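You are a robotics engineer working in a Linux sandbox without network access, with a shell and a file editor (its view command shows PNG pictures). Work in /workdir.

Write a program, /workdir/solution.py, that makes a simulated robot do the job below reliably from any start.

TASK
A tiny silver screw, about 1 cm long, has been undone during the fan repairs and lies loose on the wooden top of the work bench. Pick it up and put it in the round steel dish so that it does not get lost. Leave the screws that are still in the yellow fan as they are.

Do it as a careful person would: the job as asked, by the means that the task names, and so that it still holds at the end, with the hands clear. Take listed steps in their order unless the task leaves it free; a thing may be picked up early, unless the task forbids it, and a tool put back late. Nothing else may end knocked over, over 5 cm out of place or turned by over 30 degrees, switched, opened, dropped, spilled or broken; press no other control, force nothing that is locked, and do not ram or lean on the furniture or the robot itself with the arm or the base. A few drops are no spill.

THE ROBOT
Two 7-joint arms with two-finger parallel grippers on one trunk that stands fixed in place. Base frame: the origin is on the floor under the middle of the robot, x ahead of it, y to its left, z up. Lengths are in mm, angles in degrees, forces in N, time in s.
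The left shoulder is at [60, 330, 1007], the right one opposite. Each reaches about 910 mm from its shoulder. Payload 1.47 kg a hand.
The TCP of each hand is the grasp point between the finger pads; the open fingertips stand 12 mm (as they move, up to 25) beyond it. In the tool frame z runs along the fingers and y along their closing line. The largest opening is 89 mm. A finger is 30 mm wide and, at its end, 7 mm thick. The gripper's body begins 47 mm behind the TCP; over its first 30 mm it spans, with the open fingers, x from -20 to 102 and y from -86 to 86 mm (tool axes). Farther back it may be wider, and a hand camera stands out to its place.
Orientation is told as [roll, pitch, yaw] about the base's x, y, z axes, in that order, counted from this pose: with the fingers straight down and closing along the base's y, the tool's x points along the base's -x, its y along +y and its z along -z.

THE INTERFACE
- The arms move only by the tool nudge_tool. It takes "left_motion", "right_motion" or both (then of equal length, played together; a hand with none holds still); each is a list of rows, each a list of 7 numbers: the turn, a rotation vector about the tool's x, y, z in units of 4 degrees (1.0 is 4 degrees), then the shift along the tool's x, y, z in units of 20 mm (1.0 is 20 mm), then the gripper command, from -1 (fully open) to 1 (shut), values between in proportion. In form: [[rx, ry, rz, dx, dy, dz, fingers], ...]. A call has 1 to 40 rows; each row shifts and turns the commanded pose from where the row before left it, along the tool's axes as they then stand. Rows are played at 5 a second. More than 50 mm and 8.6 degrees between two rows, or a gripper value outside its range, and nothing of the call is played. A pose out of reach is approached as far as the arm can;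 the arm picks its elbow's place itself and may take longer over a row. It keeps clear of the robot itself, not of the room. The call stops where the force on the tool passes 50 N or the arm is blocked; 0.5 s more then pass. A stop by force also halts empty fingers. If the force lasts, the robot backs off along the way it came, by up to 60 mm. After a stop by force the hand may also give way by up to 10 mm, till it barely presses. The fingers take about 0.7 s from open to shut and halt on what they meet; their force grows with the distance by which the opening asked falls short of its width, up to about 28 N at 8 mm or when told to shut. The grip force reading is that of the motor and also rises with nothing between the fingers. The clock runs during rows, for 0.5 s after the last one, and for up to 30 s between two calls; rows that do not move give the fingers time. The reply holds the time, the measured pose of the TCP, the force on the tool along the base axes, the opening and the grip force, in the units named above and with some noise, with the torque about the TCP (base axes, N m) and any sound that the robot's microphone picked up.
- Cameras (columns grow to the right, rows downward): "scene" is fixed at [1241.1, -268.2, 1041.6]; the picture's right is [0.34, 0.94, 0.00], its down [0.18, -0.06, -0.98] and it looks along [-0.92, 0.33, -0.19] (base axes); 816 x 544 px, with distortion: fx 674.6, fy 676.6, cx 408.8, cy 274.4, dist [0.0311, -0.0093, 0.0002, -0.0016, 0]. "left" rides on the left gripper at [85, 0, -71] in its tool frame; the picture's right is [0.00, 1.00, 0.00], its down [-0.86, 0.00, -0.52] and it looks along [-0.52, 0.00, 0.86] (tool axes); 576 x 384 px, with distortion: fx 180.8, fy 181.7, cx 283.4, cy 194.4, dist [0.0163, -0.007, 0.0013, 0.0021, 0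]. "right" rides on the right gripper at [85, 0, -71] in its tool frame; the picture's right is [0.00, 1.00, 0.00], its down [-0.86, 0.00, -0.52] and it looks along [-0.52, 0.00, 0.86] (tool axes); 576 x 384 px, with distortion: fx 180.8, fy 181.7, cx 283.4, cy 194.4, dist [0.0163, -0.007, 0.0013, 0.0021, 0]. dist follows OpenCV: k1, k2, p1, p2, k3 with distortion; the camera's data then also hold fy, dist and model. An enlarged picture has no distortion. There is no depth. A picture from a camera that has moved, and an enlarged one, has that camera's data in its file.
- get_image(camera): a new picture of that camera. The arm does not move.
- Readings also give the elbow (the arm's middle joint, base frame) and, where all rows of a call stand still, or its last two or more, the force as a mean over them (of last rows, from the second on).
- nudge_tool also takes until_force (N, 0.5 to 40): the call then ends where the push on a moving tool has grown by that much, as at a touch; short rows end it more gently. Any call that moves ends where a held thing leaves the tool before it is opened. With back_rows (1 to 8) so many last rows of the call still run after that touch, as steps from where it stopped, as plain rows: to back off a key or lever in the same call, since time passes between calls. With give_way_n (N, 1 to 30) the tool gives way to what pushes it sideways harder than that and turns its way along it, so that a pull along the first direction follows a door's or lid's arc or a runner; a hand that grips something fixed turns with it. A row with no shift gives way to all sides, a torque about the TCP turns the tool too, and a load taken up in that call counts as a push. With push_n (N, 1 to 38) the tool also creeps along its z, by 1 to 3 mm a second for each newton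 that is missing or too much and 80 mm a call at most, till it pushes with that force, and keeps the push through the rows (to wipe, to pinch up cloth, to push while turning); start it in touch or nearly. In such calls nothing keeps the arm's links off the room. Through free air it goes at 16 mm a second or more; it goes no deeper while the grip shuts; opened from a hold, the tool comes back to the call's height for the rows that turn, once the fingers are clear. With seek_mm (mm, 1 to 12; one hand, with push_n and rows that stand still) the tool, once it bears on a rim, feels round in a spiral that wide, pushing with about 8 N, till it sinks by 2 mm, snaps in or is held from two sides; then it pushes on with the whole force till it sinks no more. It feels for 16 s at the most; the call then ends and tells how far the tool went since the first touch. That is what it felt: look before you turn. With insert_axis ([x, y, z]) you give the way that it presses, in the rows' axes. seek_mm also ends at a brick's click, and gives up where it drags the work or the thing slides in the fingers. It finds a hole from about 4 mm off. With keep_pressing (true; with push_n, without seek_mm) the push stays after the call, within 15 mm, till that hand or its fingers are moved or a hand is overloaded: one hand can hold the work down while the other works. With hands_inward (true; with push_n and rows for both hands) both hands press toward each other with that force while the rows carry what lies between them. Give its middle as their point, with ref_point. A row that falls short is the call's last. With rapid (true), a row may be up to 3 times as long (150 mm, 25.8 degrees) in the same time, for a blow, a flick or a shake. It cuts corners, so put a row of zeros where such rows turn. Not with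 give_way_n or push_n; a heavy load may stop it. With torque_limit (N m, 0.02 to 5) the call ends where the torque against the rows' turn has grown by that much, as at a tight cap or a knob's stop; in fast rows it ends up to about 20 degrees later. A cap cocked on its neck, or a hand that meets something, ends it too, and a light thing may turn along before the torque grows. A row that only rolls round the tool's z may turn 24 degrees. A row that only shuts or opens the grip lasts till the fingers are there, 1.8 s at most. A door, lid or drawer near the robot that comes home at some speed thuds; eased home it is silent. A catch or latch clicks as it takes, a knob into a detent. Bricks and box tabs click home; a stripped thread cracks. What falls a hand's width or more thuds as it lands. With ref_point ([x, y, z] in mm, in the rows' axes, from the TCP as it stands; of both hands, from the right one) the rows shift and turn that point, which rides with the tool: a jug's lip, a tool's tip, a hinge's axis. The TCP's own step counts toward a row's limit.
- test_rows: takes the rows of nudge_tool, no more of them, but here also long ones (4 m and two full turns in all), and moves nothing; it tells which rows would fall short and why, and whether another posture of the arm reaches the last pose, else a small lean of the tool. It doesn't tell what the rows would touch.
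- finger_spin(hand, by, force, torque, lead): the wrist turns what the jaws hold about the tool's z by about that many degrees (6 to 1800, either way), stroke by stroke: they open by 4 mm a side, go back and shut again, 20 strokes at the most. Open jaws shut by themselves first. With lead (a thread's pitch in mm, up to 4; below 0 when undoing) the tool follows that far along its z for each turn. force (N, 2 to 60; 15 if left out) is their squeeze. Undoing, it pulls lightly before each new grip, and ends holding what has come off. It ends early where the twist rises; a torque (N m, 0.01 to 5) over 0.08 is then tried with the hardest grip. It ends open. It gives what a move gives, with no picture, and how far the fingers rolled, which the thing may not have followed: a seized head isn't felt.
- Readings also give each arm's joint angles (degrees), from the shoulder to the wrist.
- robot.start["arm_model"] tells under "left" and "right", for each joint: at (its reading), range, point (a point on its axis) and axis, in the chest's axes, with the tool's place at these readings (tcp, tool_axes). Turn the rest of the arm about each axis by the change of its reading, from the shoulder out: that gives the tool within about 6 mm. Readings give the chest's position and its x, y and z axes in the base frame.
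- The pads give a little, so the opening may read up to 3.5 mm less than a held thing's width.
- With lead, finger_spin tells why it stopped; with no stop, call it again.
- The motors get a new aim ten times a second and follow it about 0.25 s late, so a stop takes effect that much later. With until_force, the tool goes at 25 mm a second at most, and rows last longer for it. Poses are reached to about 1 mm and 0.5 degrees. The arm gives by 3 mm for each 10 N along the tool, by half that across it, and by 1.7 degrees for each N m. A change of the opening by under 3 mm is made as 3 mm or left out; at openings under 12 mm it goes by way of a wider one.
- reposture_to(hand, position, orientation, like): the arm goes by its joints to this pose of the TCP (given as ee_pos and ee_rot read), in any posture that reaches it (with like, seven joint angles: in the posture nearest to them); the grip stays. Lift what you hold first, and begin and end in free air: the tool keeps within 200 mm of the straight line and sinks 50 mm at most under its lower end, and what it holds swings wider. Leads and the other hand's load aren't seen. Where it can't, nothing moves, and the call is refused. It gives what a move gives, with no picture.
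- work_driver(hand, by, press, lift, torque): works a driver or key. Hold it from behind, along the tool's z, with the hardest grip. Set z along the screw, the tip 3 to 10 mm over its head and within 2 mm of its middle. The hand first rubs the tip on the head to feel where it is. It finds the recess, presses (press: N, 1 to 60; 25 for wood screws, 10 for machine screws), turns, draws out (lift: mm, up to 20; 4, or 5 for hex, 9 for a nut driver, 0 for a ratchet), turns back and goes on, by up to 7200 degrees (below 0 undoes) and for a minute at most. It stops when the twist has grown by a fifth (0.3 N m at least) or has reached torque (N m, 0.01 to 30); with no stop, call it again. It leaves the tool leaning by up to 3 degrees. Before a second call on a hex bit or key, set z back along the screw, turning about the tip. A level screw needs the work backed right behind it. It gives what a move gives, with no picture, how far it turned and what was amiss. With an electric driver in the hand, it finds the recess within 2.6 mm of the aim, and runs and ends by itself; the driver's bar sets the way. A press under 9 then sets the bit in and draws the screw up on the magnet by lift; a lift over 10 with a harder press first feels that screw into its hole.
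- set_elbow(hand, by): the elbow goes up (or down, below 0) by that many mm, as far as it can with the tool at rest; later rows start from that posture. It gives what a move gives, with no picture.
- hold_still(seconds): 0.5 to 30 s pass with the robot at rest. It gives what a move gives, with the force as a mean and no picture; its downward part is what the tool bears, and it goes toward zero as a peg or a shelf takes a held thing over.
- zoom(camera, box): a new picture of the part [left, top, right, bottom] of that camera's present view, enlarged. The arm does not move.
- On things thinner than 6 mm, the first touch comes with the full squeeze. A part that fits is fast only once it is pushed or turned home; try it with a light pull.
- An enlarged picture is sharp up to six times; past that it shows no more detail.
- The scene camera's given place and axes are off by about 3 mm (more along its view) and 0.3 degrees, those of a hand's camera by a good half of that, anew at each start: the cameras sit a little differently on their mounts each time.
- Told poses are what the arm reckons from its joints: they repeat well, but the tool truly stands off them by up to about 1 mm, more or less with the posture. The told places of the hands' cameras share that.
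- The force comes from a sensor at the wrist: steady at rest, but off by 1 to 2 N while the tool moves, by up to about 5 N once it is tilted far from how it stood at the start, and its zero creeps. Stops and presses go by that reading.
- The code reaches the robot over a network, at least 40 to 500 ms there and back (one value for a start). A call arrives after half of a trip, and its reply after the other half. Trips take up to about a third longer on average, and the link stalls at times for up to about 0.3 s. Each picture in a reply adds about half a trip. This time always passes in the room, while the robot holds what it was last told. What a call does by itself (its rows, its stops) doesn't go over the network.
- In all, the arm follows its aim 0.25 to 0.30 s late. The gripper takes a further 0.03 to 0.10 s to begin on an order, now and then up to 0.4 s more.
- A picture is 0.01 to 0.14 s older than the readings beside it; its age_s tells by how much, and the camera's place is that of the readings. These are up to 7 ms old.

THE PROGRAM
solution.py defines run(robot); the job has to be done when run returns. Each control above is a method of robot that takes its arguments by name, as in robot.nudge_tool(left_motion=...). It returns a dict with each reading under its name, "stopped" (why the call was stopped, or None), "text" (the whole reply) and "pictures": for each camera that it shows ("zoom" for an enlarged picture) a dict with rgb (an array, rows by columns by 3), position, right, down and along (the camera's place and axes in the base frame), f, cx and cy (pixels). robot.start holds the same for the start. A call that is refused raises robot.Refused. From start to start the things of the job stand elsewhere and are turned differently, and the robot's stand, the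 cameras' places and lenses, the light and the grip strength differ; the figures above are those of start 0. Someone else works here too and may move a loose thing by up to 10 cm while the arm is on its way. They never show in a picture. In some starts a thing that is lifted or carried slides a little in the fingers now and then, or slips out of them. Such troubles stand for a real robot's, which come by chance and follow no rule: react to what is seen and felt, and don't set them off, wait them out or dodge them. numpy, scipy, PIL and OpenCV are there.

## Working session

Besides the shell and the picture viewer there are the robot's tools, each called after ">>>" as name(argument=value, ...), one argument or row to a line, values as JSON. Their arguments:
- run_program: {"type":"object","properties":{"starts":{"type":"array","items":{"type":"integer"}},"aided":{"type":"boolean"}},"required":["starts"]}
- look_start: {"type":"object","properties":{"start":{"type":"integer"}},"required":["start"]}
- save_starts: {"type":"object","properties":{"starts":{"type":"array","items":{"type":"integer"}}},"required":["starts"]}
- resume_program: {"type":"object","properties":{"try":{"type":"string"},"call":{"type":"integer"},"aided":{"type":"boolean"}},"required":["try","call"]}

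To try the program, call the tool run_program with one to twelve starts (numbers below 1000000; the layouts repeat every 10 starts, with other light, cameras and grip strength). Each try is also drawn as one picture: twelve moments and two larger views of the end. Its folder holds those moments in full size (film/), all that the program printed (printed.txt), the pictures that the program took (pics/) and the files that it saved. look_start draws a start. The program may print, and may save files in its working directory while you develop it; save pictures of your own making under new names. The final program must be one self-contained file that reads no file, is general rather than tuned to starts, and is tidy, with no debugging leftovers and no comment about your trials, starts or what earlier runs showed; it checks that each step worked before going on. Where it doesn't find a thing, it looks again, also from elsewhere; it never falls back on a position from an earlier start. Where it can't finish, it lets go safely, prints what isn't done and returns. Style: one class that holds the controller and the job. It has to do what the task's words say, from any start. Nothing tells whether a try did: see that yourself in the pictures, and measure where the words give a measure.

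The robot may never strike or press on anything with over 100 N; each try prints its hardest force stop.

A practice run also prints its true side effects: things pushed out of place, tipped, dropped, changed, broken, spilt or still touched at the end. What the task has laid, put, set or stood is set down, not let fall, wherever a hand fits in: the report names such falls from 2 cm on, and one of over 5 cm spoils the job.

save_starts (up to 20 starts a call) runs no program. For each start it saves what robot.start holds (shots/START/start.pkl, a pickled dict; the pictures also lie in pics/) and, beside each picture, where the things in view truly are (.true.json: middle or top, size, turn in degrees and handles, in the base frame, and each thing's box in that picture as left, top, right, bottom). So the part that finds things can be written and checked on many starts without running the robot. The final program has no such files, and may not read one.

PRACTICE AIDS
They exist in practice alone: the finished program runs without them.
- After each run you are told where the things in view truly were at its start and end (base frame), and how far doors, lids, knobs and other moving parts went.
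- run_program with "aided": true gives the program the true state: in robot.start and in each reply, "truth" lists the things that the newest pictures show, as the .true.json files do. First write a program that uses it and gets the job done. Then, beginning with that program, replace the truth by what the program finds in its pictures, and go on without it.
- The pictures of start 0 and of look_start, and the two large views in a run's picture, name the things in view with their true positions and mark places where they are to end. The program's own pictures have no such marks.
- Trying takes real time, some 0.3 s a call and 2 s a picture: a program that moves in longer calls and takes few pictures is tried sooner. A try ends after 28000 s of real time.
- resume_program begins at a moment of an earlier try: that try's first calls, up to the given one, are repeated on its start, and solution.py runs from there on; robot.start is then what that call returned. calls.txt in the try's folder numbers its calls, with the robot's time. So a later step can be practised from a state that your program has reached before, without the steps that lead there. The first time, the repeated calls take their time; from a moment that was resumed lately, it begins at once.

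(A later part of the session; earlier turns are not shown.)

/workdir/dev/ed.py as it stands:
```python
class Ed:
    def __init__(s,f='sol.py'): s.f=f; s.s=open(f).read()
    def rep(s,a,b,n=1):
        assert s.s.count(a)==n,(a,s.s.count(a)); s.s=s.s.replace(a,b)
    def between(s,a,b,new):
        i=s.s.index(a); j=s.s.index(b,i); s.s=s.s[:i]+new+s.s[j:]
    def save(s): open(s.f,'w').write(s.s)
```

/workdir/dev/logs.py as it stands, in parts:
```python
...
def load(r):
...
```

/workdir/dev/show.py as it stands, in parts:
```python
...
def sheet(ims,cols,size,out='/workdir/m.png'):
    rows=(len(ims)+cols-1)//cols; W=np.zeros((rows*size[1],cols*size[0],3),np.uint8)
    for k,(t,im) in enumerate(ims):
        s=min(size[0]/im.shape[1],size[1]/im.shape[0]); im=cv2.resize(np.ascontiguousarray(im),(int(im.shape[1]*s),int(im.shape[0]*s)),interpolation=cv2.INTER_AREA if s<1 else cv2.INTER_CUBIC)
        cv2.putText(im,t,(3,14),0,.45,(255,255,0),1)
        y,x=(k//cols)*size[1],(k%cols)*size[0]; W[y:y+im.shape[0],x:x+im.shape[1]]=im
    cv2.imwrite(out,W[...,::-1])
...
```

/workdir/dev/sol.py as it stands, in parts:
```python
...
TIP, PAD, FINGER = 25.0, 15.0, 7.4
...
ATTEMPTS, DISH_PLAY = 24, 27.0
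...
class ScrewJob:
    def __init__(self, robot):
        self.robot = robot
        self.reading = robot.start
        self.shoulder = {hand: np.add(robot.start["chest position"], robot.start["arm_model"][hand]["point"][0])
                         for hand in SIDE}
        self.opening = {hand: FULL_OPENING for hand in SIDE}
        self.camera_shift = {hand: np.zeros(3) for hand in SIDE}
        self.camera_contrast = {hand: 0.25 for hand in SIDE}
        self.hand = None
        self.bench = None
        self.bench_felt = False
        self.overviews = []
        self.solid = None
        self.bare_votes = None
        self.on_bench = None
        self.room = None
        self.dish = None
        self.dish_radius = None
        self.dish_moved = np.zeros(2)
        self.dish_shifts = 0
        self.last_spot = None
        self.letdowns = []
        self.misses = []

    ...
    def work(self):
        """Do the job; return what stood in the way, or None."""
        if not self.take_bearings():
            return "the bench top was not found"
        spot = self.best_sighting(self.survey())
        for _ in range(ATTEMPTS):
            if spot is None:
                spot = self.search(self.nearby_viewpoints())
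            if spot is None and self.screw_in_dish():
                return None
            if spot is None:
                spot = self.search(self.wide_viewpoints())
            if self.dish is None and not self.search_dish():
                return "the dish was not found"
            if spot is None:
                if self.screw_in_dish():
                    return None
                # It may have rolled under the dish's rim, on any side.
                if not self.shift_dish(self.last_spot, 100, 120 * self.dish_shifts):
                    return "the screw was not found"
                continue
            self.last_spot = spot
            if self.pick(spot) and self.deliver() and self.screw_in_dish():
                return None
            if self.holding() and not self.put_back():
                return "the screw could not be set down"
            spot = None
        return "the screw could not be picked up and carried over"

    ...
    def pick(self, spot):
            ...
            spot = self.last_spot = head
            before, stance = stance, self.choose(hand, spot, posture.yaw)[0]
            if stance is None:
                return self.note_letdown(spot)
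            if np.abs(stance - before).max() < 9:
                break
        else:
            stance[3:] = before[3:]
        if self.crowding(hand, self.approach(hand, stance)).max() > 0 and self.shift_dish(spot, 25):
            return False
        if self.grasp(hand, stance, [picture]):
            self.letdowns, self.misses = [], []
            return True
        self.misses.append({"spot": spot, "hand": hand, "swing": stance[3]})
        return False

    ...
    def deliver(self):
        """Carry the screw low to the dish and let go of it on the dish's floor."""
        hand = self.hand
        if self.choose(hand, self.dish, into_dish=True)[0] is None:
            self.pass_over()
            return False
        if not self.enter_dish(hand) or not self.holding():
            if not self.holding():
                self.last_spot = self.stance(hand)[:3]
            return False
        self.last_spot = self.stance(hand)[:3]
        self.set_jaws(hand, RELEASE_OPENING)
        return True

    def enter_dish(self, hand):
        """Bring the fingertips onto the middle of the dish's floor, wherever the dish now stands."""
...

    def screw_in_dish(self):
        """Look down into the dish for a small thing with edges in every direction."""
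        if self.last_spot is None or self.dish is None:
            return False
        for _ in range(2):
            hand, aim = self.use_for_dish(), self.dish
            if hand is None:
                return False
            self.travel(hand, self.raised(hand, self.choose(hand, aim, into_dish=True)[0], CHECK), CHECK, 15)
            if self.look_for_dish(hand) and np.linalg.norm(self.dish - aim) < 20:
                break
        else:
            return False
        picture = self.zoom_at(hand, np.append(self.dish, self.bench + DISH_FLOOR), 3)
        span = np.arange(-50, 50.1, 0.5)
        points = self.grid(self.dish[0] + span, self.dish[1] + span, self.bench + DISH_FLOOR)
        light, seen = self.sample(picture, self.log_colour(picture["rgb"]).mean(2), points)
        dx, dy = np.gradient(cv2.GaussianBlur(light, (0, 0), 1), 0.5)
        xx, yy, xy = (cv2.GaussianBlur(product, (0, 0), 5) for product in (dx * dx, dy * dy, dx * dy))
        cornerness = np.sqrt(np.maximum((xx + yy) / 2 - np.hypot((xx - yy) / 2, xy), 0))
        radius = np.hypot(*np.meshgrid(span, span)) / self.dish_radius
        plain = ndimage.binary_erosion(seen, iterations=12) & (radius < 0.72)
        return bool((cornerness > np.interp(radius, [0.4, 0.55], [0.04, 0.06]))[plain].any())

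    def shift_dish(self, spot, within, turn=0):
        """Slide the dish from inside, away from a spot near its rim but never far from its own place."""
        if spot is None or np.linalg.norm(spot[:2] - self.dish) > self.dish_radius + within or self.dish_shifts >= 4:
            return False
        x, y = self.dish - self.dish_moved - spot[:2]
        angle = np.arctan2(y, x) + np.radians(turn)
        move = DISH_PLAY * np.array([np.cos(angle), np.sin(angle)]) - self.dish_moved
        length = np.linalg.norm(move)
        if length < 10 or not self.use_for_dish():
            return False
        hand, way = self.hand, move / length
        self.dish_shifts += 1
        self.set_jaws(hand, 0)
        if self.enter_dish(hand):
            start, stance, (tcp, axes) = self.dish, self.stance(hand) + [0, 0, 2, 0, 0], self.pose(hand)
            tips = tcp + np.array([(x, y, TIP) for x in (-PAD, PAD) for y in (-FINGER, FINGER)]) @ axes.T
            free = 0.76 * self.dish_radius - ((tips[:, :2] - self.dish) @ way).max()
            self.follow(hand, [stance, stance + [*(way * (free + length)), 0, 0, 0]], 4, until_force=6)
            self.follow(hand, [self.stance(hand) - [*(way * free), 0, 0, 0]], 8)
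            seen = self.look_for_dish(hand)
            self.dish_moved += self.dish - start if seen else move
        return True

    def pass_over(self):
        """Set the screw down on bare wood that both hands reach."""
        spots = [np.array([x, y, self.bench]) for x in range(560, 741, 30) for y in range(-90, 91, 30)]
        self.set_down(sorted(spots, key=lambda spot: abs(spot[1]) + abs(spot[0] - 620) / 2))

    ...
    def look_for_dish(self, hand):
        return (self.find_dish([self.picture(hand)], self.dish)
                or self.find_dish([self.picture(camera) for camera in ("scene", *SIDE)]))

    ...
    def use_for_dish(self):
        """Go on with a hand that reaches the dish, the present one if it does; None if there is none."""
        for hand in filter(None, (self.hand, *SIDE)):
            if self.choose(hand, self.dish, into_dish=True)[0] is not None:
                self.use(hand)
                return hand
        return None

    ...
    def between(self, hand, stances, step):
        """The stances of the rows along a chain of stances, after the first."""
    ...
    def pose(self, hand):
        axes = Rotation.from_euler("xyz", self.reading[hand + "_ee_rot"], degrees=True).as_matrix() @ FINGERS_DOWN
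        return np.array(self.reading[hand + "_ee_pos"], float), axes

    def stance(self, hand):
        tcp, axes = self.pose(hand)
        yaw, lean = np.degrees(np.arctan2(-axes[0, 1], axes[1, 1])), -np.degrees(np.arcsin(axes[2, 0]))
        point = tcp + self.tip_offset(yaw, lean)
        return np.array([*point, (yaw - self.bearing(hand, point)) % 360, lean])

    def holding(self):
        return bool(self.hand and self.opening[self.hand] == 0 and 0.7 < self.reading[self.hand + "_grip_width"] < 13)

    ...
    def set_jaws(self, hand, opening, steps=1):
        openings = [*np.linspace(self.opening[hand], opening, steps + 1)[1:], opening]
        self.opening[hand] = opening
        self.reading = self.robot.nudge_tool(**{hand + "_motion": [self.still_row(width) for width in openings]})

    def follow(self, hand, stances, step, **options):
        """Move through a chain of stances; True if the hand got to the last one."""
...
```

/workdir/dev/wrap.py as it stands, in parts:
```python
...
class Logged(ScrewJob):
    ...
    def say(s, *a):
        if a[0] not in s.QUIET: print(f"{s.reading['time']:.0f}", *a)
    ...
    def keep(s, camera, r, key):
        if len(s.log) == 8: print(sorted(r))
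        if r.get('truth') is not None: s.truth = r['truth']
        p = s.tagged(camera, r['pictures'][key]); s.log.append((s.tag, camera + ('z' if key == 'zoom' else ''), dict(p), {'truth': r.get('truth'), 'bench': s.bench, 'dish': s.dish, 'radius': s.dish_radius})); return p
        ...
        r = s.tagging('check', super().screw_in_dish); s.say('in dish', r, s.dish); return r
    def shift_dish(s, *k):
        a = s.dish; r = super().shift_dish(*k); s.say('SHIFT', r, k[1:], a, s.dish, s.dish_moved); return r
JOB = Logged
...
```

```bash
cd /workdir; cat runs/012_start50/printed.txt; ls runs/012_start50; wc -l runs/012_start50/calls.txt; sed -n 1,200p runs/012_start50/calls.txt | cut -c1-150 | tail -130
```

```text
9 bench 757.0 dish [670.  88.] 50
['pictures', 'stopped', 'taken', 'text', 'truth']
39 touch 3.5 right [725.0, -135.0, 760.0, 325.0, -0.0]
43 align [-1.8 -1.   2.6] 0.67 at right [759.0, -67.0, 830.0, 325.0, 20.0]
47 align [-2.3 -1.4  3. ] 0.68 at right [752.0, -59.0, 830.0, 325.0, 20.0]
56 touch 0.4 right [774.0, -65.0, 761.0, 325.0, 20.0]
62 grasp True 6.6
65 CALL 51 nudge_tool in follow/follow/travel force 1 stopped in row 10 (right hand): the held thing left the tool; the commanded pose is now the measured one
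65 FOLLOW FAILED right [670.0, 88.0, 795.0, 325.0, 10.0] [692.0, 55.0, 795.0, 325.0, 12.0] stopped in row 10 (right hand): the held thing left the tool; the commanded pose is now th [31.3, 60.0, 3.9, 52.1, -12.6, 58.7, -138.0]
103 align [-2.3 -1.8  2.8] 0.71 at right [681.0, -36.0, 831.0, 245.0, -45.0]
116 touch 6.0 right [668.0, 88.0, 767.0, 215.0, -10.0]
123 SHIFT True (25,) [668.  88.] [668. 110.] [ 0. 22.]
146 align [-0.6  2.8  0.2] 0.63 at left [672.0, 36.0, 830.0, 105.0, 0.0]
156 touch -0.3 left [673.0, 35.0, 761.0, 105.0, 0.0]
162 grasp True 2.1
164 CALL 126 nudge_tool in follow/follow/travel force 0 stopped in row 7 (left hand): the held thing left the tool; the commanded pose is now the measured one
164 FOLLOW FAILED left [668.0, 108.0, 795.0, 105.0, 0.0] [668.0, 108.0, 793.0, 105.0, 0.0] stopped in row 7 (left hand): the held thing left the tool; the commanded pose is now the  [25.1, 43.7, -7.0, 78.9, 5.7, 57.6, -78.1]
201 align [-0.6  2.4  0.6] 0.64 at left [630.0, -2.0, 830.0, 265.0, -45.0]
201 SHIFT False (25,) [668. 108.] [668. 108.] [ 0. 22.]
212 touch -0.3 left [664.0, 54.0, 760.0, 265.0, -45.0]
220 grasp True 2.4
230 touch 10.5 left [678.0, 132.0, 771.0, 265.0, 0.0]
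236 in dish True [678. 134.]
The screw is in the dish.
calls.txt
film
film.png
log.pkl
pics
printed.txt
solution.py
188 runs/012_start50/calls.txt
59 71.5 s zoom
60 72.0 s zoom
61 72.8 s zoom
62 73.3 s zoom
63 73.8 s zoom
64 81.5 s nudge_tool
65 81.8 s get_image
66 82.8 s get_image
67 83.3 s zoom
68 83.9 s zoom
69 84.5 s zoom
70 85.1 s zoom
71 85.6 s zoom
72 86.2 s zoom
73 86.9 s zoom
74 87.4 s zoom
75 88.0 s zoom
76 91.0 s nudge_tool
77 91.3 s get_image
78 92.3 s get_image
79 92.9 s zoom
80 93.4 s zoom
81 94.0 s zoom
82 94.5 s zoom
83 95.1 s zoom
84 95.7 s zoom
85 96.3 s zoom
86 96.9 s zoom
87 98.7 s nudge_tool
88 102.9 s nudge_tool
89 103.3 s get_image
90 104.3 s zoom
91 105.0 s zoom
92 107.1 s nudge_tool
93 110.6 s nudge_tool
94 111.0 s get_image
95 115.5 s nudge_tool
96 116.8 s nudge_tool
97 117.1 s get_image
98 121.3 s nudge_tool
99 122.8 s nudge_tool
100 123.2 s get_image
101 125.9 s nudge_tool
102 126.3 s get_image
103 127.3 s get_image
104 127.9 s zoom
105 128.5 s zoom
106 129.1 s zoom
107 129.7 s zoom
108 130.2 s zoom
109 130.8 s zoom
110 131.3 s zoom
111 131.9 s zoom
112 139.0 s nudge_tool
113 140.4 s nudge_tool
114 146.0 s nudge_tool
115 146.4 s get_image
116 147.4 s zoom
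117 148.0 s zoom
118 150.5 s nudge_tool
119 150.8 s zoom
120 152.5 s nudge_tool
121 155.5 s nudge_tool
122 156.8 s nudge_tool
123 157.1 s zoom
124 159.1 s nudge_tool
125 162.1 s nudge_tool
126 164.2 s nudge_tool
127 166.3 s nudge_tool
128 166.7 s get_image
129 167.8 s get_image
130 168.4 s zoom
131 169.0 s zoom
132 169.5 s zoom
133 170.1 s zoom
134 170.7 s zoom
135 171.3 s zoom
136 171.8 s zoom
137 172.4 s zoom
138 173.1 s zoom
139 175.2 s nudge_tool
140 175.6 s get_image
141 176.6 s get_image
142 177.2 s zoom
143 177.7 s zoom
144 178.3 s zoom
145 178.8 s zoom
146 179.5 s zoom
147 180.1 s zoom
148 180.7 s zoom
149 181.5 s zoom
150 182.1 s zoom
151 185.1 s nudge_tool
152 185.5 s get_image
153 186.5 s get_image
154 187.0 s zoom
155 187.6 s zoom
156 188.1 s zoom
157 188.6 s zoom
158 189.2 s zoom
159 189.8 s zoom
160 190.3 s zoom
161 190.9 s zoom
162 191.5 s zoom
163 193.3 s nudge_tool
164 200.7 s nudge_tool
165 201.1 s get_image
166 202.0 s zoom
167 202.7 s zoom
168 205.3 s nudge_tool
169 205.7 s zoom
170 207.5 s nudge_tool
171 209.5 s nudge_tool
172 212.3 s nudge_tool
173 213.8 s nudge_tool
174 214.2 s zoom
175 216.2 s nudge_tool
176 219.8 s nudge_tool
177 223.4 s nudge_tool
178 223.8 s get_image
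179 225.8 s nudge_tool
180 226.1 s get_image
181 230.1 s nudge_tool
182 231.4 s nudge_tool
183 231.8 s get_image
184 233.5 s nudge_tool
185 236.3 s nudge_tool
186 236.7 s get_image
187 237.2 s zoom
188 239.1 s nudge_tool
```

```bash
cd /workdir; cat runs/012_start57/printed.txt; cat dev/show.py; cat dev/v.py | head -40
```

```text
13 bench 758.0 dish [664. 258.] 48
['2.64 times; it has an f, cx and cy of its own', 'pictures', 'stopped', 'text', 'truth']
32 touch 2.0 left [686.0, 14.0, 760.0, 35.0, -0.0]
36 align [-1.8  0.8  0.2] 0.66 at left [627.0, 74.0, 830.0, 35.0, -0.0]
43 touch 0.1 left [621.0, 70.0, 760.0, 35.0, -0.0]
51 grasp False 26.0
60 align [-1.8  1.8 -0.2] 0.69 at left [661.0, 112.0, 830.0, 105.0, 0.0]
68 touch -0.0 left [660.0, 113.0, 760.0, 105.0, 0.0]
73 grasp True 2.1
75 CALL 71 nudge_tool in follow/follow/travel force 0 stopped in row 7 (left hand): the held thing left the tool; the commanded pose is now the measured one
75 FOLLOW FAILED left [666.0, 256.0, 794.0, 105.0, 0.0] [662.0, 185.0, 793.0, 105.0, -0.0] stopped in row 7 (left hand): the held thing left the tool; the commanded pose is now the  [18.1, 38.0, -5.7, 88.6, 4.3, 53.4, -77.6]
83 align [-1.8  1.8  0.8] 0.7 at left [661.0, 142.0, 830.0, 105.0, 0.0]
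90 touch -0.2 left [661.0, 142.0, 760.0, 105.0, 0.0]
96 grasp True 2.1
102 touch 9.2 left [664.0, 256.0, 769.0, 105.0, -0.0]
107 in dish True [664. 256.]
The screw is in the dish.
import sys,pickle,numpy as np,cv2
def sheet(ims,cols,size,out='/workdir/m.png'):
    rows=(len(ims)+cols-1)//cols; W=np.zeros((rows*size[1],cols*size[0],3),np.uint8)
    for k,(t,im) in enumerate(ims):
        s=min(size[0]/im.shape[1],size[1]/im.shape[0]); im=cv2.resize(np.ascontiguousarray(im),(int(im.shape[1]*s),int(im.shape[0]*s)),interpolation=cv2.INTER_AREA if s<1 else cv2.INTER_CUBIC)
        cv2.putText(im,t,(3,14),0,.45,(255,255,0),1)
        y,x=(k//cols)*size[1],(k%cols)*size[0]; W[y:y+im.shape[0],x:x+im.shape[1]]=im
    cv2.imwrite(out,W[...,::-1])
if __name__=='__main__':
    cols=int(sys.argv[1]); tags=sys.argv[2].split(','); ims=[]
    for r in sys.argv[3:]:
        for i,l in enumerate(pickle.load(open(r+'/log.pkl','rb'))):
            if l[0] in tags or l[0]+':'+l[1][-1] in tags or tags==['all']: ims.append((f'{r.split("/")[-1]} {i} {l[0]} {l[1]}',l[2]['rgb']))
    sheet(ims,cols,(min(576,1728//cols),min(384,1152//cols)))
import sys,pickle
from show import sheet
ims=[]
for a in sys.argv[3:]:
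    r,*n=a.split(':')
    L=[(f'{r[-8:]} {i} {l[0]} {l[1]}',l[2]['rgb']) for i,l in enumerate(pickle.load(open(f'/workdir/runs/{r}/log.pkl','rb'))) if l[0] in sys.argv[2].split(',') and 'z' in l[1]]
    ims+=L[int(n[0]):] if n else L
c=int(sys.argv[1]); sheet(ims,c,(1728//c,1152//c))
```

```bash
cd /workdir/dev; cat > tr.py <<'E'
import sys,pickle,numpy as np
L=pickle.load(open(f'/workdir/runs/{sys.argv[1]}/log.pkl','rb'))
last={}
for i,l in enumerate(L):
    for x in l[3]['truth'] or []:
        n=x['name']
        if 'dish' in n or 'spare fan' in n:
            p=np.round([v for k,v in x.items() if k in('middle','top','position')][0],0).tolist()
            if last.get(n)!=p: print(i,l[0],l[1],n[:20],p); last[n]=p
print(len(L))
E
python tr.py 012_start50; python tr.py 012_start57; python - <<'E'
import pickle
L=pickle.load(open('/workdir/runs/012_start50/log.pkl','rb'))
for i,l in enumerate(L[-14:],len(L)-14): print(i,l[0],l[1],l[3]['dish'])
E
```

```text
116 tile leftz [670. 106.]
117 tile leftz [670. 106.]
118 tile leftz [670. 106.]
119 tile leftz [670. 106.]
120 close left [670. 106.]
121 align leftz [668. 108.]
122 close leftz [668. 108.]
123 close leftz [668. 108.]
124 close leftz [668. 108.]
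125  left [668. 108.]
126  left [678. 132.]
127  left [678. 132.]
128 check left [678. 132.]
129 check leftz [678. 134.]Traceback (most recent call last):
  File "/workdir/dev/tr.py", line 8, in <module>
    p=np.round([v for k,v in x.items() if k in('middle','top','position')][0],0).tolist()
               ~~~~~~~~~~~~~~~~~~~~~~~~~~~~~~~~~~~~~~~~~~~~~~~~~~~~~~~~~~~^^^
IndexError: list index out of range
Traceback (most recent call last):
  File "/workdir/dev/tr.py", line 8, in <module>
    p=np.round([v for k,v in x.items() if k in('middle','top','position')][0],0).tolist()
               ~~~~~~~~~~~~~~~~~~~~~~~~~~~~~~~~~~~~~~~~~~~~~~~~~~~~~~~~~~~^^^
IndexError: list index out of range
```

```bash
cd /workdir/dev; python - <<'E'
import pickle
L=pickle.load(open('/workdir/runs/012_start50/log.pkl','rb'))
for x in L[-3][3]['truth']: print(x)
E
```

```text
{'name': 'spare fan screw 1', 'centre': [671.0, 126.0, 771.0], 'size': [7.0, 7.0, 11.0], 'yaw': -122.0, 'tilt': 83, 'foot_top_z': [765.0, 777.0]}
{'name': 'screw dish', 'centre': [678.0, 132.0, 772.0], 'size': [100.0, 98.0, 24.0], 'yaw': 28.0, 'tilt': 0, 'foot_top_z': [760.0, 783.0]}
{'name': 'desk fan screw 4', 'centre': [917.0, -1.0, 792.0], 'size': [7.0, 7.0, 11.0], 'yaw': 7.0, 'tilt': 0, 'foot_top_z': [787.0, 798.0]}
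{'name': 'desk fan impeller', 'centre': [984.0, 84.0, 797.0], 'moves': 'turns', 'axis': [0.0, 0.0, 1.0], 'pivot': [984.0, 84.0, 792.0], 'now': -0.0, 'shut_open': [0.0, 360.0]}
{'name': 'desk fan', 'centre': [984.0, 84.0, 776.0], 'size': [217.0, 217.0, 32.0], 'yaw': 7.0, 'tilt': 0, 'foot_top_z': [760.0, 792.0]}
{'name': 'desk fan switch', 'centre': [976.0, 97.0, 905.0], 'moves': 'slides', 'axis': [0.99, 0.12, 0.0], 'now': 0.0, 'shut_open': [0.0, 12.0]}
{'name': 'desk fan motor cage', 'centre': [985.0, 74.0, 843.0], 'size': [180.0, 198.0, 116.0], 'yaw': 7.0, 'tilt': 0, 'foot_top_z': [785.0, 900.0]}
```

```bash
cd /workdir/dev; sed -i "s/('middle','top','position')/('centre',)/" tr.py; python tr.py 012_start50; python tr.py 012_start57; python - <<'E'
import pickle
from show import sheet
L=pickle.load(open('/workdir/runs/012_start50/log.pkl','rb'))
sheet([(f'{i} {L[i][0]} {L[i][1]}',L[i][2]['rgb']) for i in range(120,129)],3,(576,384))
E
```

```text
0  scene spare fan screw 1 [776.0, -65.0, 765.0]
0  scene screw dish [668.0, 88.0, 772.0]
34  right spare fan screw 1 [673.0, 35.0, 765.0]
71 close right screw dish [668.0, 110.0, 772.0]
87  left spare fan screw 1 [664.0, 62.0, 762.0]
124 close leftz screw dish [675.0, 126.0, 781.0]
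125  left spare fan screw 1 [661.0, 103.0, 793.0]
125  left screw dish [678.0, 132.0, 772.0]
126  left spare fan screw 1 [671.0, 126.0, 793.0]
127  left spare fan screw 1 [671.0, 126.0, 771.0]
128 check left spare fan screw 1 [671.0, 126.0, 769.0]
130
0  scene spare fan screw 1 [621.0, 71.0, 765.0]
0  scene screw dish [663.0, 258.0, 772.0]
45  left spare fan screw 1 [661.0, 143.0, 765.0]
61  left spare fan screw 1 [664.0, 257.0, 797.0]
62  left spare fan screw 1 [664.0, 257.0, 774.0]
63 check left spare fan screw 1 [664.0, 257.0, 772.0]
65
```

View /workdir/m.png

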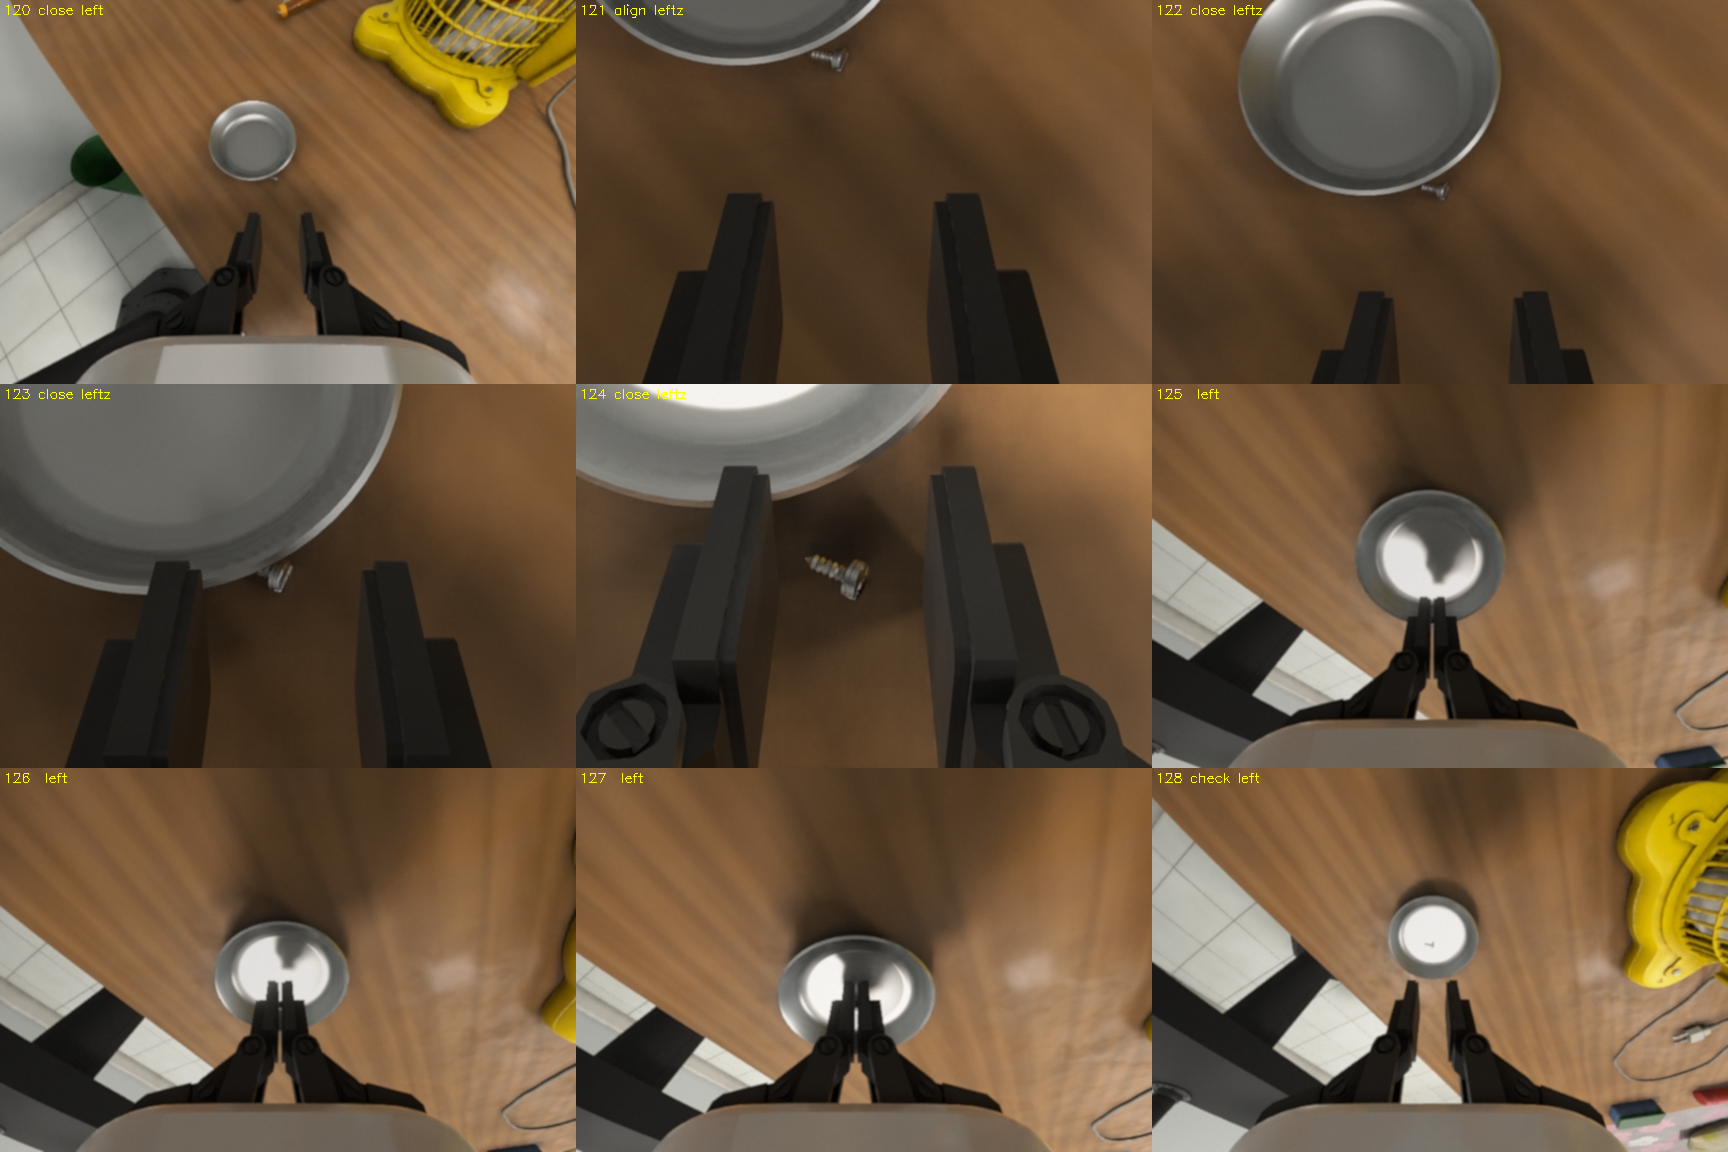

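```bash
cd /workdir/dev; python tr.py 011_start75; cat ../runs/011_start75/printed.txt; cat stress.py
```

```text
0  scene spare fan screw 1 [641.0, -302.0, 765.0]
0  scene screw dish [628.0, 169.0, 772.0]
31  rightz spare fan screw 1 [691.0, 110.0, 762.0]
31  rightz screw dish [637.0, 111.0, 772.0]
32  right screw dish [642.0, 81.0, 772.0]
35  right screw dish [668.0, 61.0, 772.0]
154  right screw dish [652.0, 39.0, 772.0]
174  leftz spare fan screw 1 [665.0, -298.0, 762.0]
196  right spare fan screw 1 [649.0, 34.0, 794.0]
197  right spare fan screw 1 [649.0, 34.0, 770.0]
198 check right spare fan screw 1 [650.0, 34.0, 769.0]
200
37 touch 2.4 right [643.0, -303.0, 759.0, 325.0, 0.0]
43 grasp True 7.2
66 touch 6.0 right [645.0, 80.0, 765.0, 325.0, 5.0]
73 MOVED DISH to [664.  62.] gap 88 -> 55 want 52
73 DROP near [685. 110.] truth ([691.0, 110.0, 762.0], 74)
104 in dish False [668.  64.]
208 in dish False [664.  62.]
217 touch 6.0 right [664.0, 63.0, 765.0, 325.0, 5.0]
224 SHIFT True (100, 0) [664.  62.] [650.  40.] [-16. -22.]
260 touch 1.1 left [687.0, 111.0, 760.0, 115.0, 0.0]
271 grasp True 11.5
284 DROP other [ 658. -293.] truth ([665.0, -298.0, 762.0], 75)
324 touch -1.2 right [670.0, -296.0, 759.0, 195.0, -0.0]
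330 grasp True 6.8
339 touch 8.2 right [652.0, 39.0, 768.0, 195.0, -0.0]
345 in dish True [654.  40.]
The screw is in the dish.


class Stress(Logged):
    """after each grasp, drop the screw somewhere and let the job recover"""
    QUIET = ('align', 'scan', 'bench', 'fit')
    PLANS = {0: ['near'], 1: ['far', 'near'], 2: ['near', 'far'], 3: ['near', 'far'], 4: ['near', 'far'], 5: ['near', 'other'], 6: ['other', 'near'], 7: ['near'], 8: ['near', 'other'], 9: ['near', 'other']}
    def __init__(s, robot):
        super().__init__(robot); s.plan = None; s.rng = np.random.default_rng(int(abs(robot.start['left_ee_pos'][0]) * 10) + int(robot.start['pictures']['scene']['rgb'].sum() % 1000))
    def deliver(s):
        if s.plan is None:
            D = np.array([(668,88),(659,184),(693,-88),(680,280),(674,20),(628,169),(643,237),(663,259),(656,-36),(588,-93)])
            s.plan = list(s.PLANS[int(np.linalg.norm(D - s.dish, axis=1).argmin())])
        if not s.plan or s.choose(s.hand, s.dish, into_dish=True)[0] is None: return super().deliver()
        kind = s.plan.pop(0); h = s.hand
        for _ in range(300):
            if kind == 'free': P = np.array([s.rng.uniform(600, 800), s.rng.uniform(-330, 330), s.bench])
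            if kind == 'far': P = np.array([s.rng.uniform(780, 880), s.rng.uniform(-300, 300), s.bench])
            if kind == 'other': P = np.array([s.rng.uniform(650, 800), -np.sign(s.dish[1]) * s.rng.uniform(280, 450), s.bench])
            if kind in ('near', 'in'):
                a = s.rng.uniform(0, 6.28); P = np.array([*(s.dish + (84 if kind == 'near' else 24) * np.array([np.cos(a), np.sin(a)])), s.bench])
            elif np.linalg.norm(P[:2] - s.dish) < 110: continue
            if not ndimage.binary_erosion(s.on_bench, iterations=10)[s.cell(P)[:2]]: continue
            st, c = s.choose(h, P, into_dish=kind == 'in')
            if st is not None and s.crowding(h, s.approach(h, st), kind != 'in').max() == 0: break
        else: print('no place', kind); return super().deliver()
        if s.travel(h, st + [0, 0, CARRY, 0, 0], CARRY, 20):
            if kind != 'in': s.follow(h, [st + [0, 0, 3 if kind == 'near' else 12, 0, 0]], 10)
            s.set_jaws(h, 18); s.reading = s.robot.hold_still(seconds=1)
        s.last_spot = s.stance(h)[:3]
        s.follow(h, [s.raised(h, s.stance(h), 50)], 15); s.zoom_at(h, s.last_spot, 2); t = s.screw()
        if kind == 'near' and t:
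            c = np.array(t['centre'][:2]); gap = np.linalg.norm(c - s.dish); want = s.rng.uniform(44, 56); u = (c - s.dish) / gap
            global DISH_PLAY
            keep, DISH_PLAY = DISH_PLAY, gap - want; s.dish_moved = np.zeros(2)
            ScrewJob.shift_dish(s, np.append(s.dish - u * 20, 0), 100); DISH_PLAY = keep; s.dish_moved = np.zeros(2); s.dish_shifts = 0
            s.say('MOVED DISH to', s.dish, 'gap', round(gap), '->', round(np.linalg.norm(c - s.dish)), 'want', round(want))
        s.say('DROP', kind, P[:2].round(), 'truth', t and (t['centre'], t['tilt']))
        return False
JOB = Stress
```

```bash
cd /workdir/dev; python - <<'E'
import pickle,glob,numpy as np
for d in sorted(glob.glob('/workdir/runs/*/log.pkl')):
    t=open(d.replace('log.pkl','printed.txt')).read()
    try: L=pickle.load(open(d,'rb'))
    except Exception as e: continue
    out=[]
    for i,l in enumerate(L):
        if len(l)<4 or not isinstance(l[3],dict): continue
        for x in l[3].get('truth') or []:
            if 'dish' in x['name']:
                p=(*map(int,x['centre'][:2]),int(x['yaw']))
                if not out or np.abs(np.subtract(out[-1],p)).max()>2: out.append(p)
    if len(out)>1: print(d.split('/')[-2],t.count('SHIFT True'),out)
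E
```

```text
004_start14 0 [(674, 20, 100), (675, 85, 98)]
010_start42 0 [(693, -88, 139), (723, -91, 139), (702, -90, 138)]
010_start43 0 [(680, 280, 173), (686, 299, 174)]
010_start47 0 [(663, 258, -69), (638, 239, -66), (653, 256, -66)]
010_start48 0 [(656, -36, 0), (673, -7, 0)]
010_start49 0 [(588, -93, -112), (541, -130, -112), (563, -105, -111)]
011_start41 2 [(659, 184, 118), (652, 151, 118), (653, 155, 122), (657, 173, 121)]
011_start46 1 [(643, 237, 170), (612, -71, 159), (612, -40, 159)]
011_start59 1 [(588, -93, -112), (564, -118, -112), (579, -96, -112)]
011_start74 0 [(674, 20, 100), (676, 78, 100), (674, 47, 99)]
011_start75 1 [(628, 169, -79), (637, 111, -79), (642, 81, -80), (668, 61, -87), (652, 39, -81)]
012_start50 1 [(668, 88, 23), (668, 110, 25), (675, 126, 24), (678, 132, 28)]
```

```bash
cd /workdir/dev; python - <<'E'
import pickle
from show import sheet
L=pickle.load(open('/workdir/runs/012_start57/log.pkl','rb'))
I=[i for i,l in enumerate(L) if l[0]=='close' and l[1].endswith('z')]
sheet([(f'{i} {L[i][0]} {L[i][1]}',L[i][2]['rgb']) for i in I[:9]],3,(480,320))
E
sed -n 36,60p ../runs/012_start57/calls.txt | tr '\n' ';'
```

```text
36 36.6 s zoom;37 38.7 s nudge_tool;38 38.8 s zoom;39 40.1 s nudge_tool;40 42.8 s nudge_tool;41 43.9 s nudge_tool;42 44.0 s zoom;43 46.0 s nudge_tool;44 49.7 s nudge_tool;45 51.0 s nudge_tool;46 54.9 s nudge_tool;47 55.0 s get_image;48 55.5 s get_image;49 55.7 s zoom;50 55.9 s zoom;51 56.0 s zoom;52 56.2 s zoom;53 56.4 s zoom;54 56.6 s zoom;55 56.8 s zoom;56 57.0 s zoom;57 57.3 s zoom;58 58.5 s nudge_tool;59 60.3 s nudge_tool;60 60.4 s get_image;
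```

View /workdir/m.png

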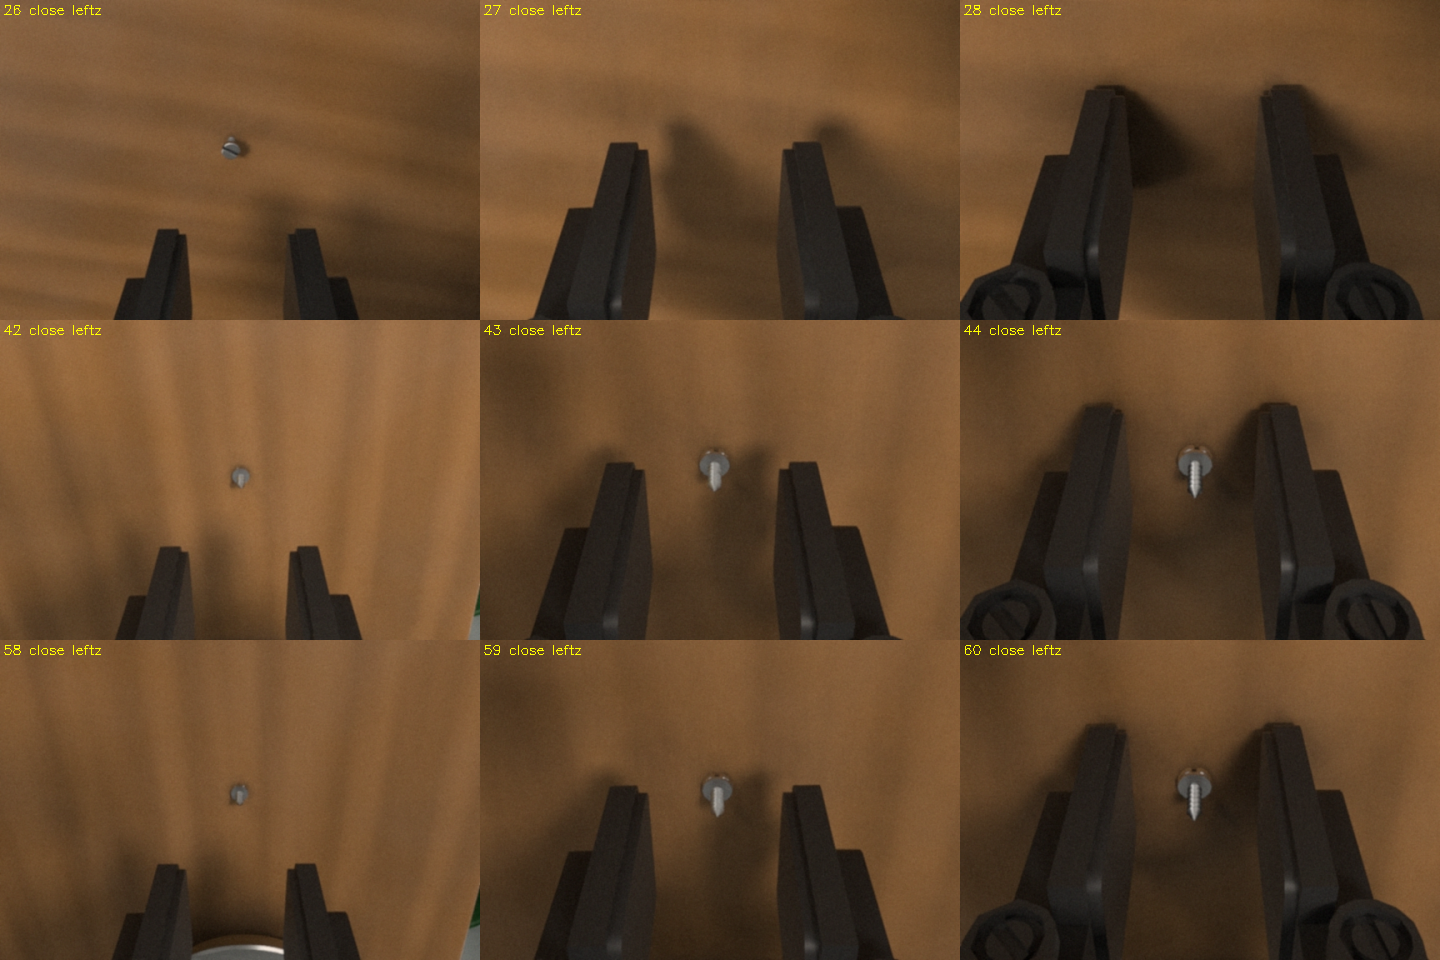

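```bash
cd /workdir/dev; cp sol.py sol_v2.py; python - <<'E'
from ed import Ed
e=Ed()
e.rep('''        self.dish_shifts = 0
''','''        self.dish_slides = 0
        self.rim_checks = 0
''')
e.rep('''            if spot is None and self.screw_in_dish():
                return None
''','''            if spot is None and self.finished():
                return None
''')
e.rep('''                if self.screw_in_dish():
                    return None
                # It may have rolled under the dish's rim, on any side.
                if not self.shift_dish(self.last_spot, 100, 120 * self.dish_shifts):
                    return "the screw was not found"
''','''                if self.finished():
                    return None
                if not self.uncover_rim():
                    return "the screw was not found"
''')
e.rep('''self.deliver() and self.screw_in_dish():''','''self.deliver() and self.finished():''')
e.rep('''.max() > 0 and self.shift_dish(spot, 25):''','''.max() > 0 and self.make_room(spot):''')
e.rep('''        if not self.enter_dish(hand) or not self.holding():
''','''        self.return_dish(12)
        if not (self.holding() and self.enter_dish(hand) and self.holding()):
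''')
e.rep('''    def screw_in_dish(self):
''','''    def finished(self):
        """True once the screw is seen in the dish, with the dish near its own place."""
        return self.screw_in_dish() and (not self.return_dish(DISH_PLAY + 5) or self.screw_in_dish())

    def screw_in_dish(self):
''')
e.between('''    def shift_dish(self''','''    def pass_over''','''    def make_room(self, spot):
        """Slide the dish away from a screw that lies too close to its rim; True if that was tried."""
        away = self.dish - spot[:2]
        gap = np.linalg.norm(away)
        if gap > self.dish_radius + 20 or self.dish_slides >= 8:
            return False
        return self.slide_dish(away / gap * (self.dish_radius + 30 - gap))

    def uncover_rim(self):
        """Slide the dish a little to one side after the other: a lost screw may have rolled under its rim."""
        if self.last_spot is None or self.rim_checks >= 3:
            return False
        x, y = self.dish - self.dish_moved - self.last_spot[:2]
        angle = np.arctan2(y, x) + np.radians(120 * self.rim_checks)
        self.rim_checks += 1
        move = DISH_PLAY * np.array([np.cos(angle), np.sin(angle)]) - self.dish_moved
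        return np.hypot(x, y) < self.dish_radius + 100 and self.slide_dish(move)

    def return_dish(self, play):
        """Undo the slides if they add up to more than this; True if that was tried."""
        return np.linalg.norm(self.dish_moved) > play and self.slide_dish(-self.dish_moved)

    def slide_dish(self, move):
        """Push the dish along by its wall, from inside; False if no hand reaches it."""
        hand, length = self.use_for_dish(), np.linalg.norm(move)
        if hand is None:
            return False
        self.dish_slides += 1
        if not self.holding():
            self.set_jaws(hand, 0)
        if length > 5 and self.enter_dish(hand):
            start, way, stance, (tcp, axes) = self.dish, move / length, self.stance(hand) + [0, 0, 2, 0, 0], self.pose(hand)
            tips = tcp + np.array([(x, y, TIP) for x in (-PAD, PAD) for y in (-FINGER, FINGER)]) @ axes.T
            free = 0.76 * self.dish_radius - ((tips[:, :2] - self.dish) @ way).max()
            self.follow(hand, [stance, stance + [*(way * (free + length)), 0, 0, 0]], 4, until_force=6)
            self.follow(hand, [self.stance(hand) - [*(way * free), 0, 0, 0]], 8)
            seen = self.look_for_dish(hand)
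            self.dish_moved += self.dish - start if seen else move
        return True

''')
e.save()
w=Ed('wrap.py')
w.rep("        if len(s.log) == 8: print(sorted(r))\n","")
w.rep('''    def shift_dish(s, *k):
        a = s.dish; r = super().shift_dish(*k); s.say('SHIFT', r, k[1:], a, s.dish, s.dish_moved); return r''','''    def slide_dish(s, m):
        a = s.dish; r = super().slide_dish(m); s.say('SLIDE', sys._getframe(1).f_code.co_name, r, np.round(m), a, s.dish, s.dish_moved, 'holding', s.holding()); return r''')
w.save()
t=Ed('stress.py')
t.between('''            global DISH_PLAY''','''            s.say('MOVED''','''            keep = s.dish_moved.copy(); ScrewJob.slide_dish(s, u * (gap - want)); s.dish_slides = 0
''')
t.rep("if kind == 'near' and t:","if kind == 'near' and t and np.linalg.norm(np.array(t['centre'][:2]) - s.dish) < 100:")
t.rep("{0: ['near'], 1: ['far', 'near'], 2: ['near', 'far'], 3: ['near', 'far'], 4: ['near', 'far'], 5: ['near', 'other'], 6: ['other', 'near'], 7: ['near'], 8: ['near', 'other'], 9: ['near', 'other']}","{k: ['near'] * (1 + k % 2) for k in range(10)}")
t.rep("keep = s.dish_moved.copy(); ScrewJob.slide_dish(s, u * (gap - want)); s.dish_slides = 0","keep = s.dish_moved.copy(); ScrewJob.slide_dish(s, u * (gap - want)); s.dish_slides = 0; s.dish_moved = keep")
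t.save()
E
cat sol.py wrap.py stress.py > ../solution.py; python -c "import ast;ast.parse(open('../solution.py').read())"
```

```text
(no output)
```

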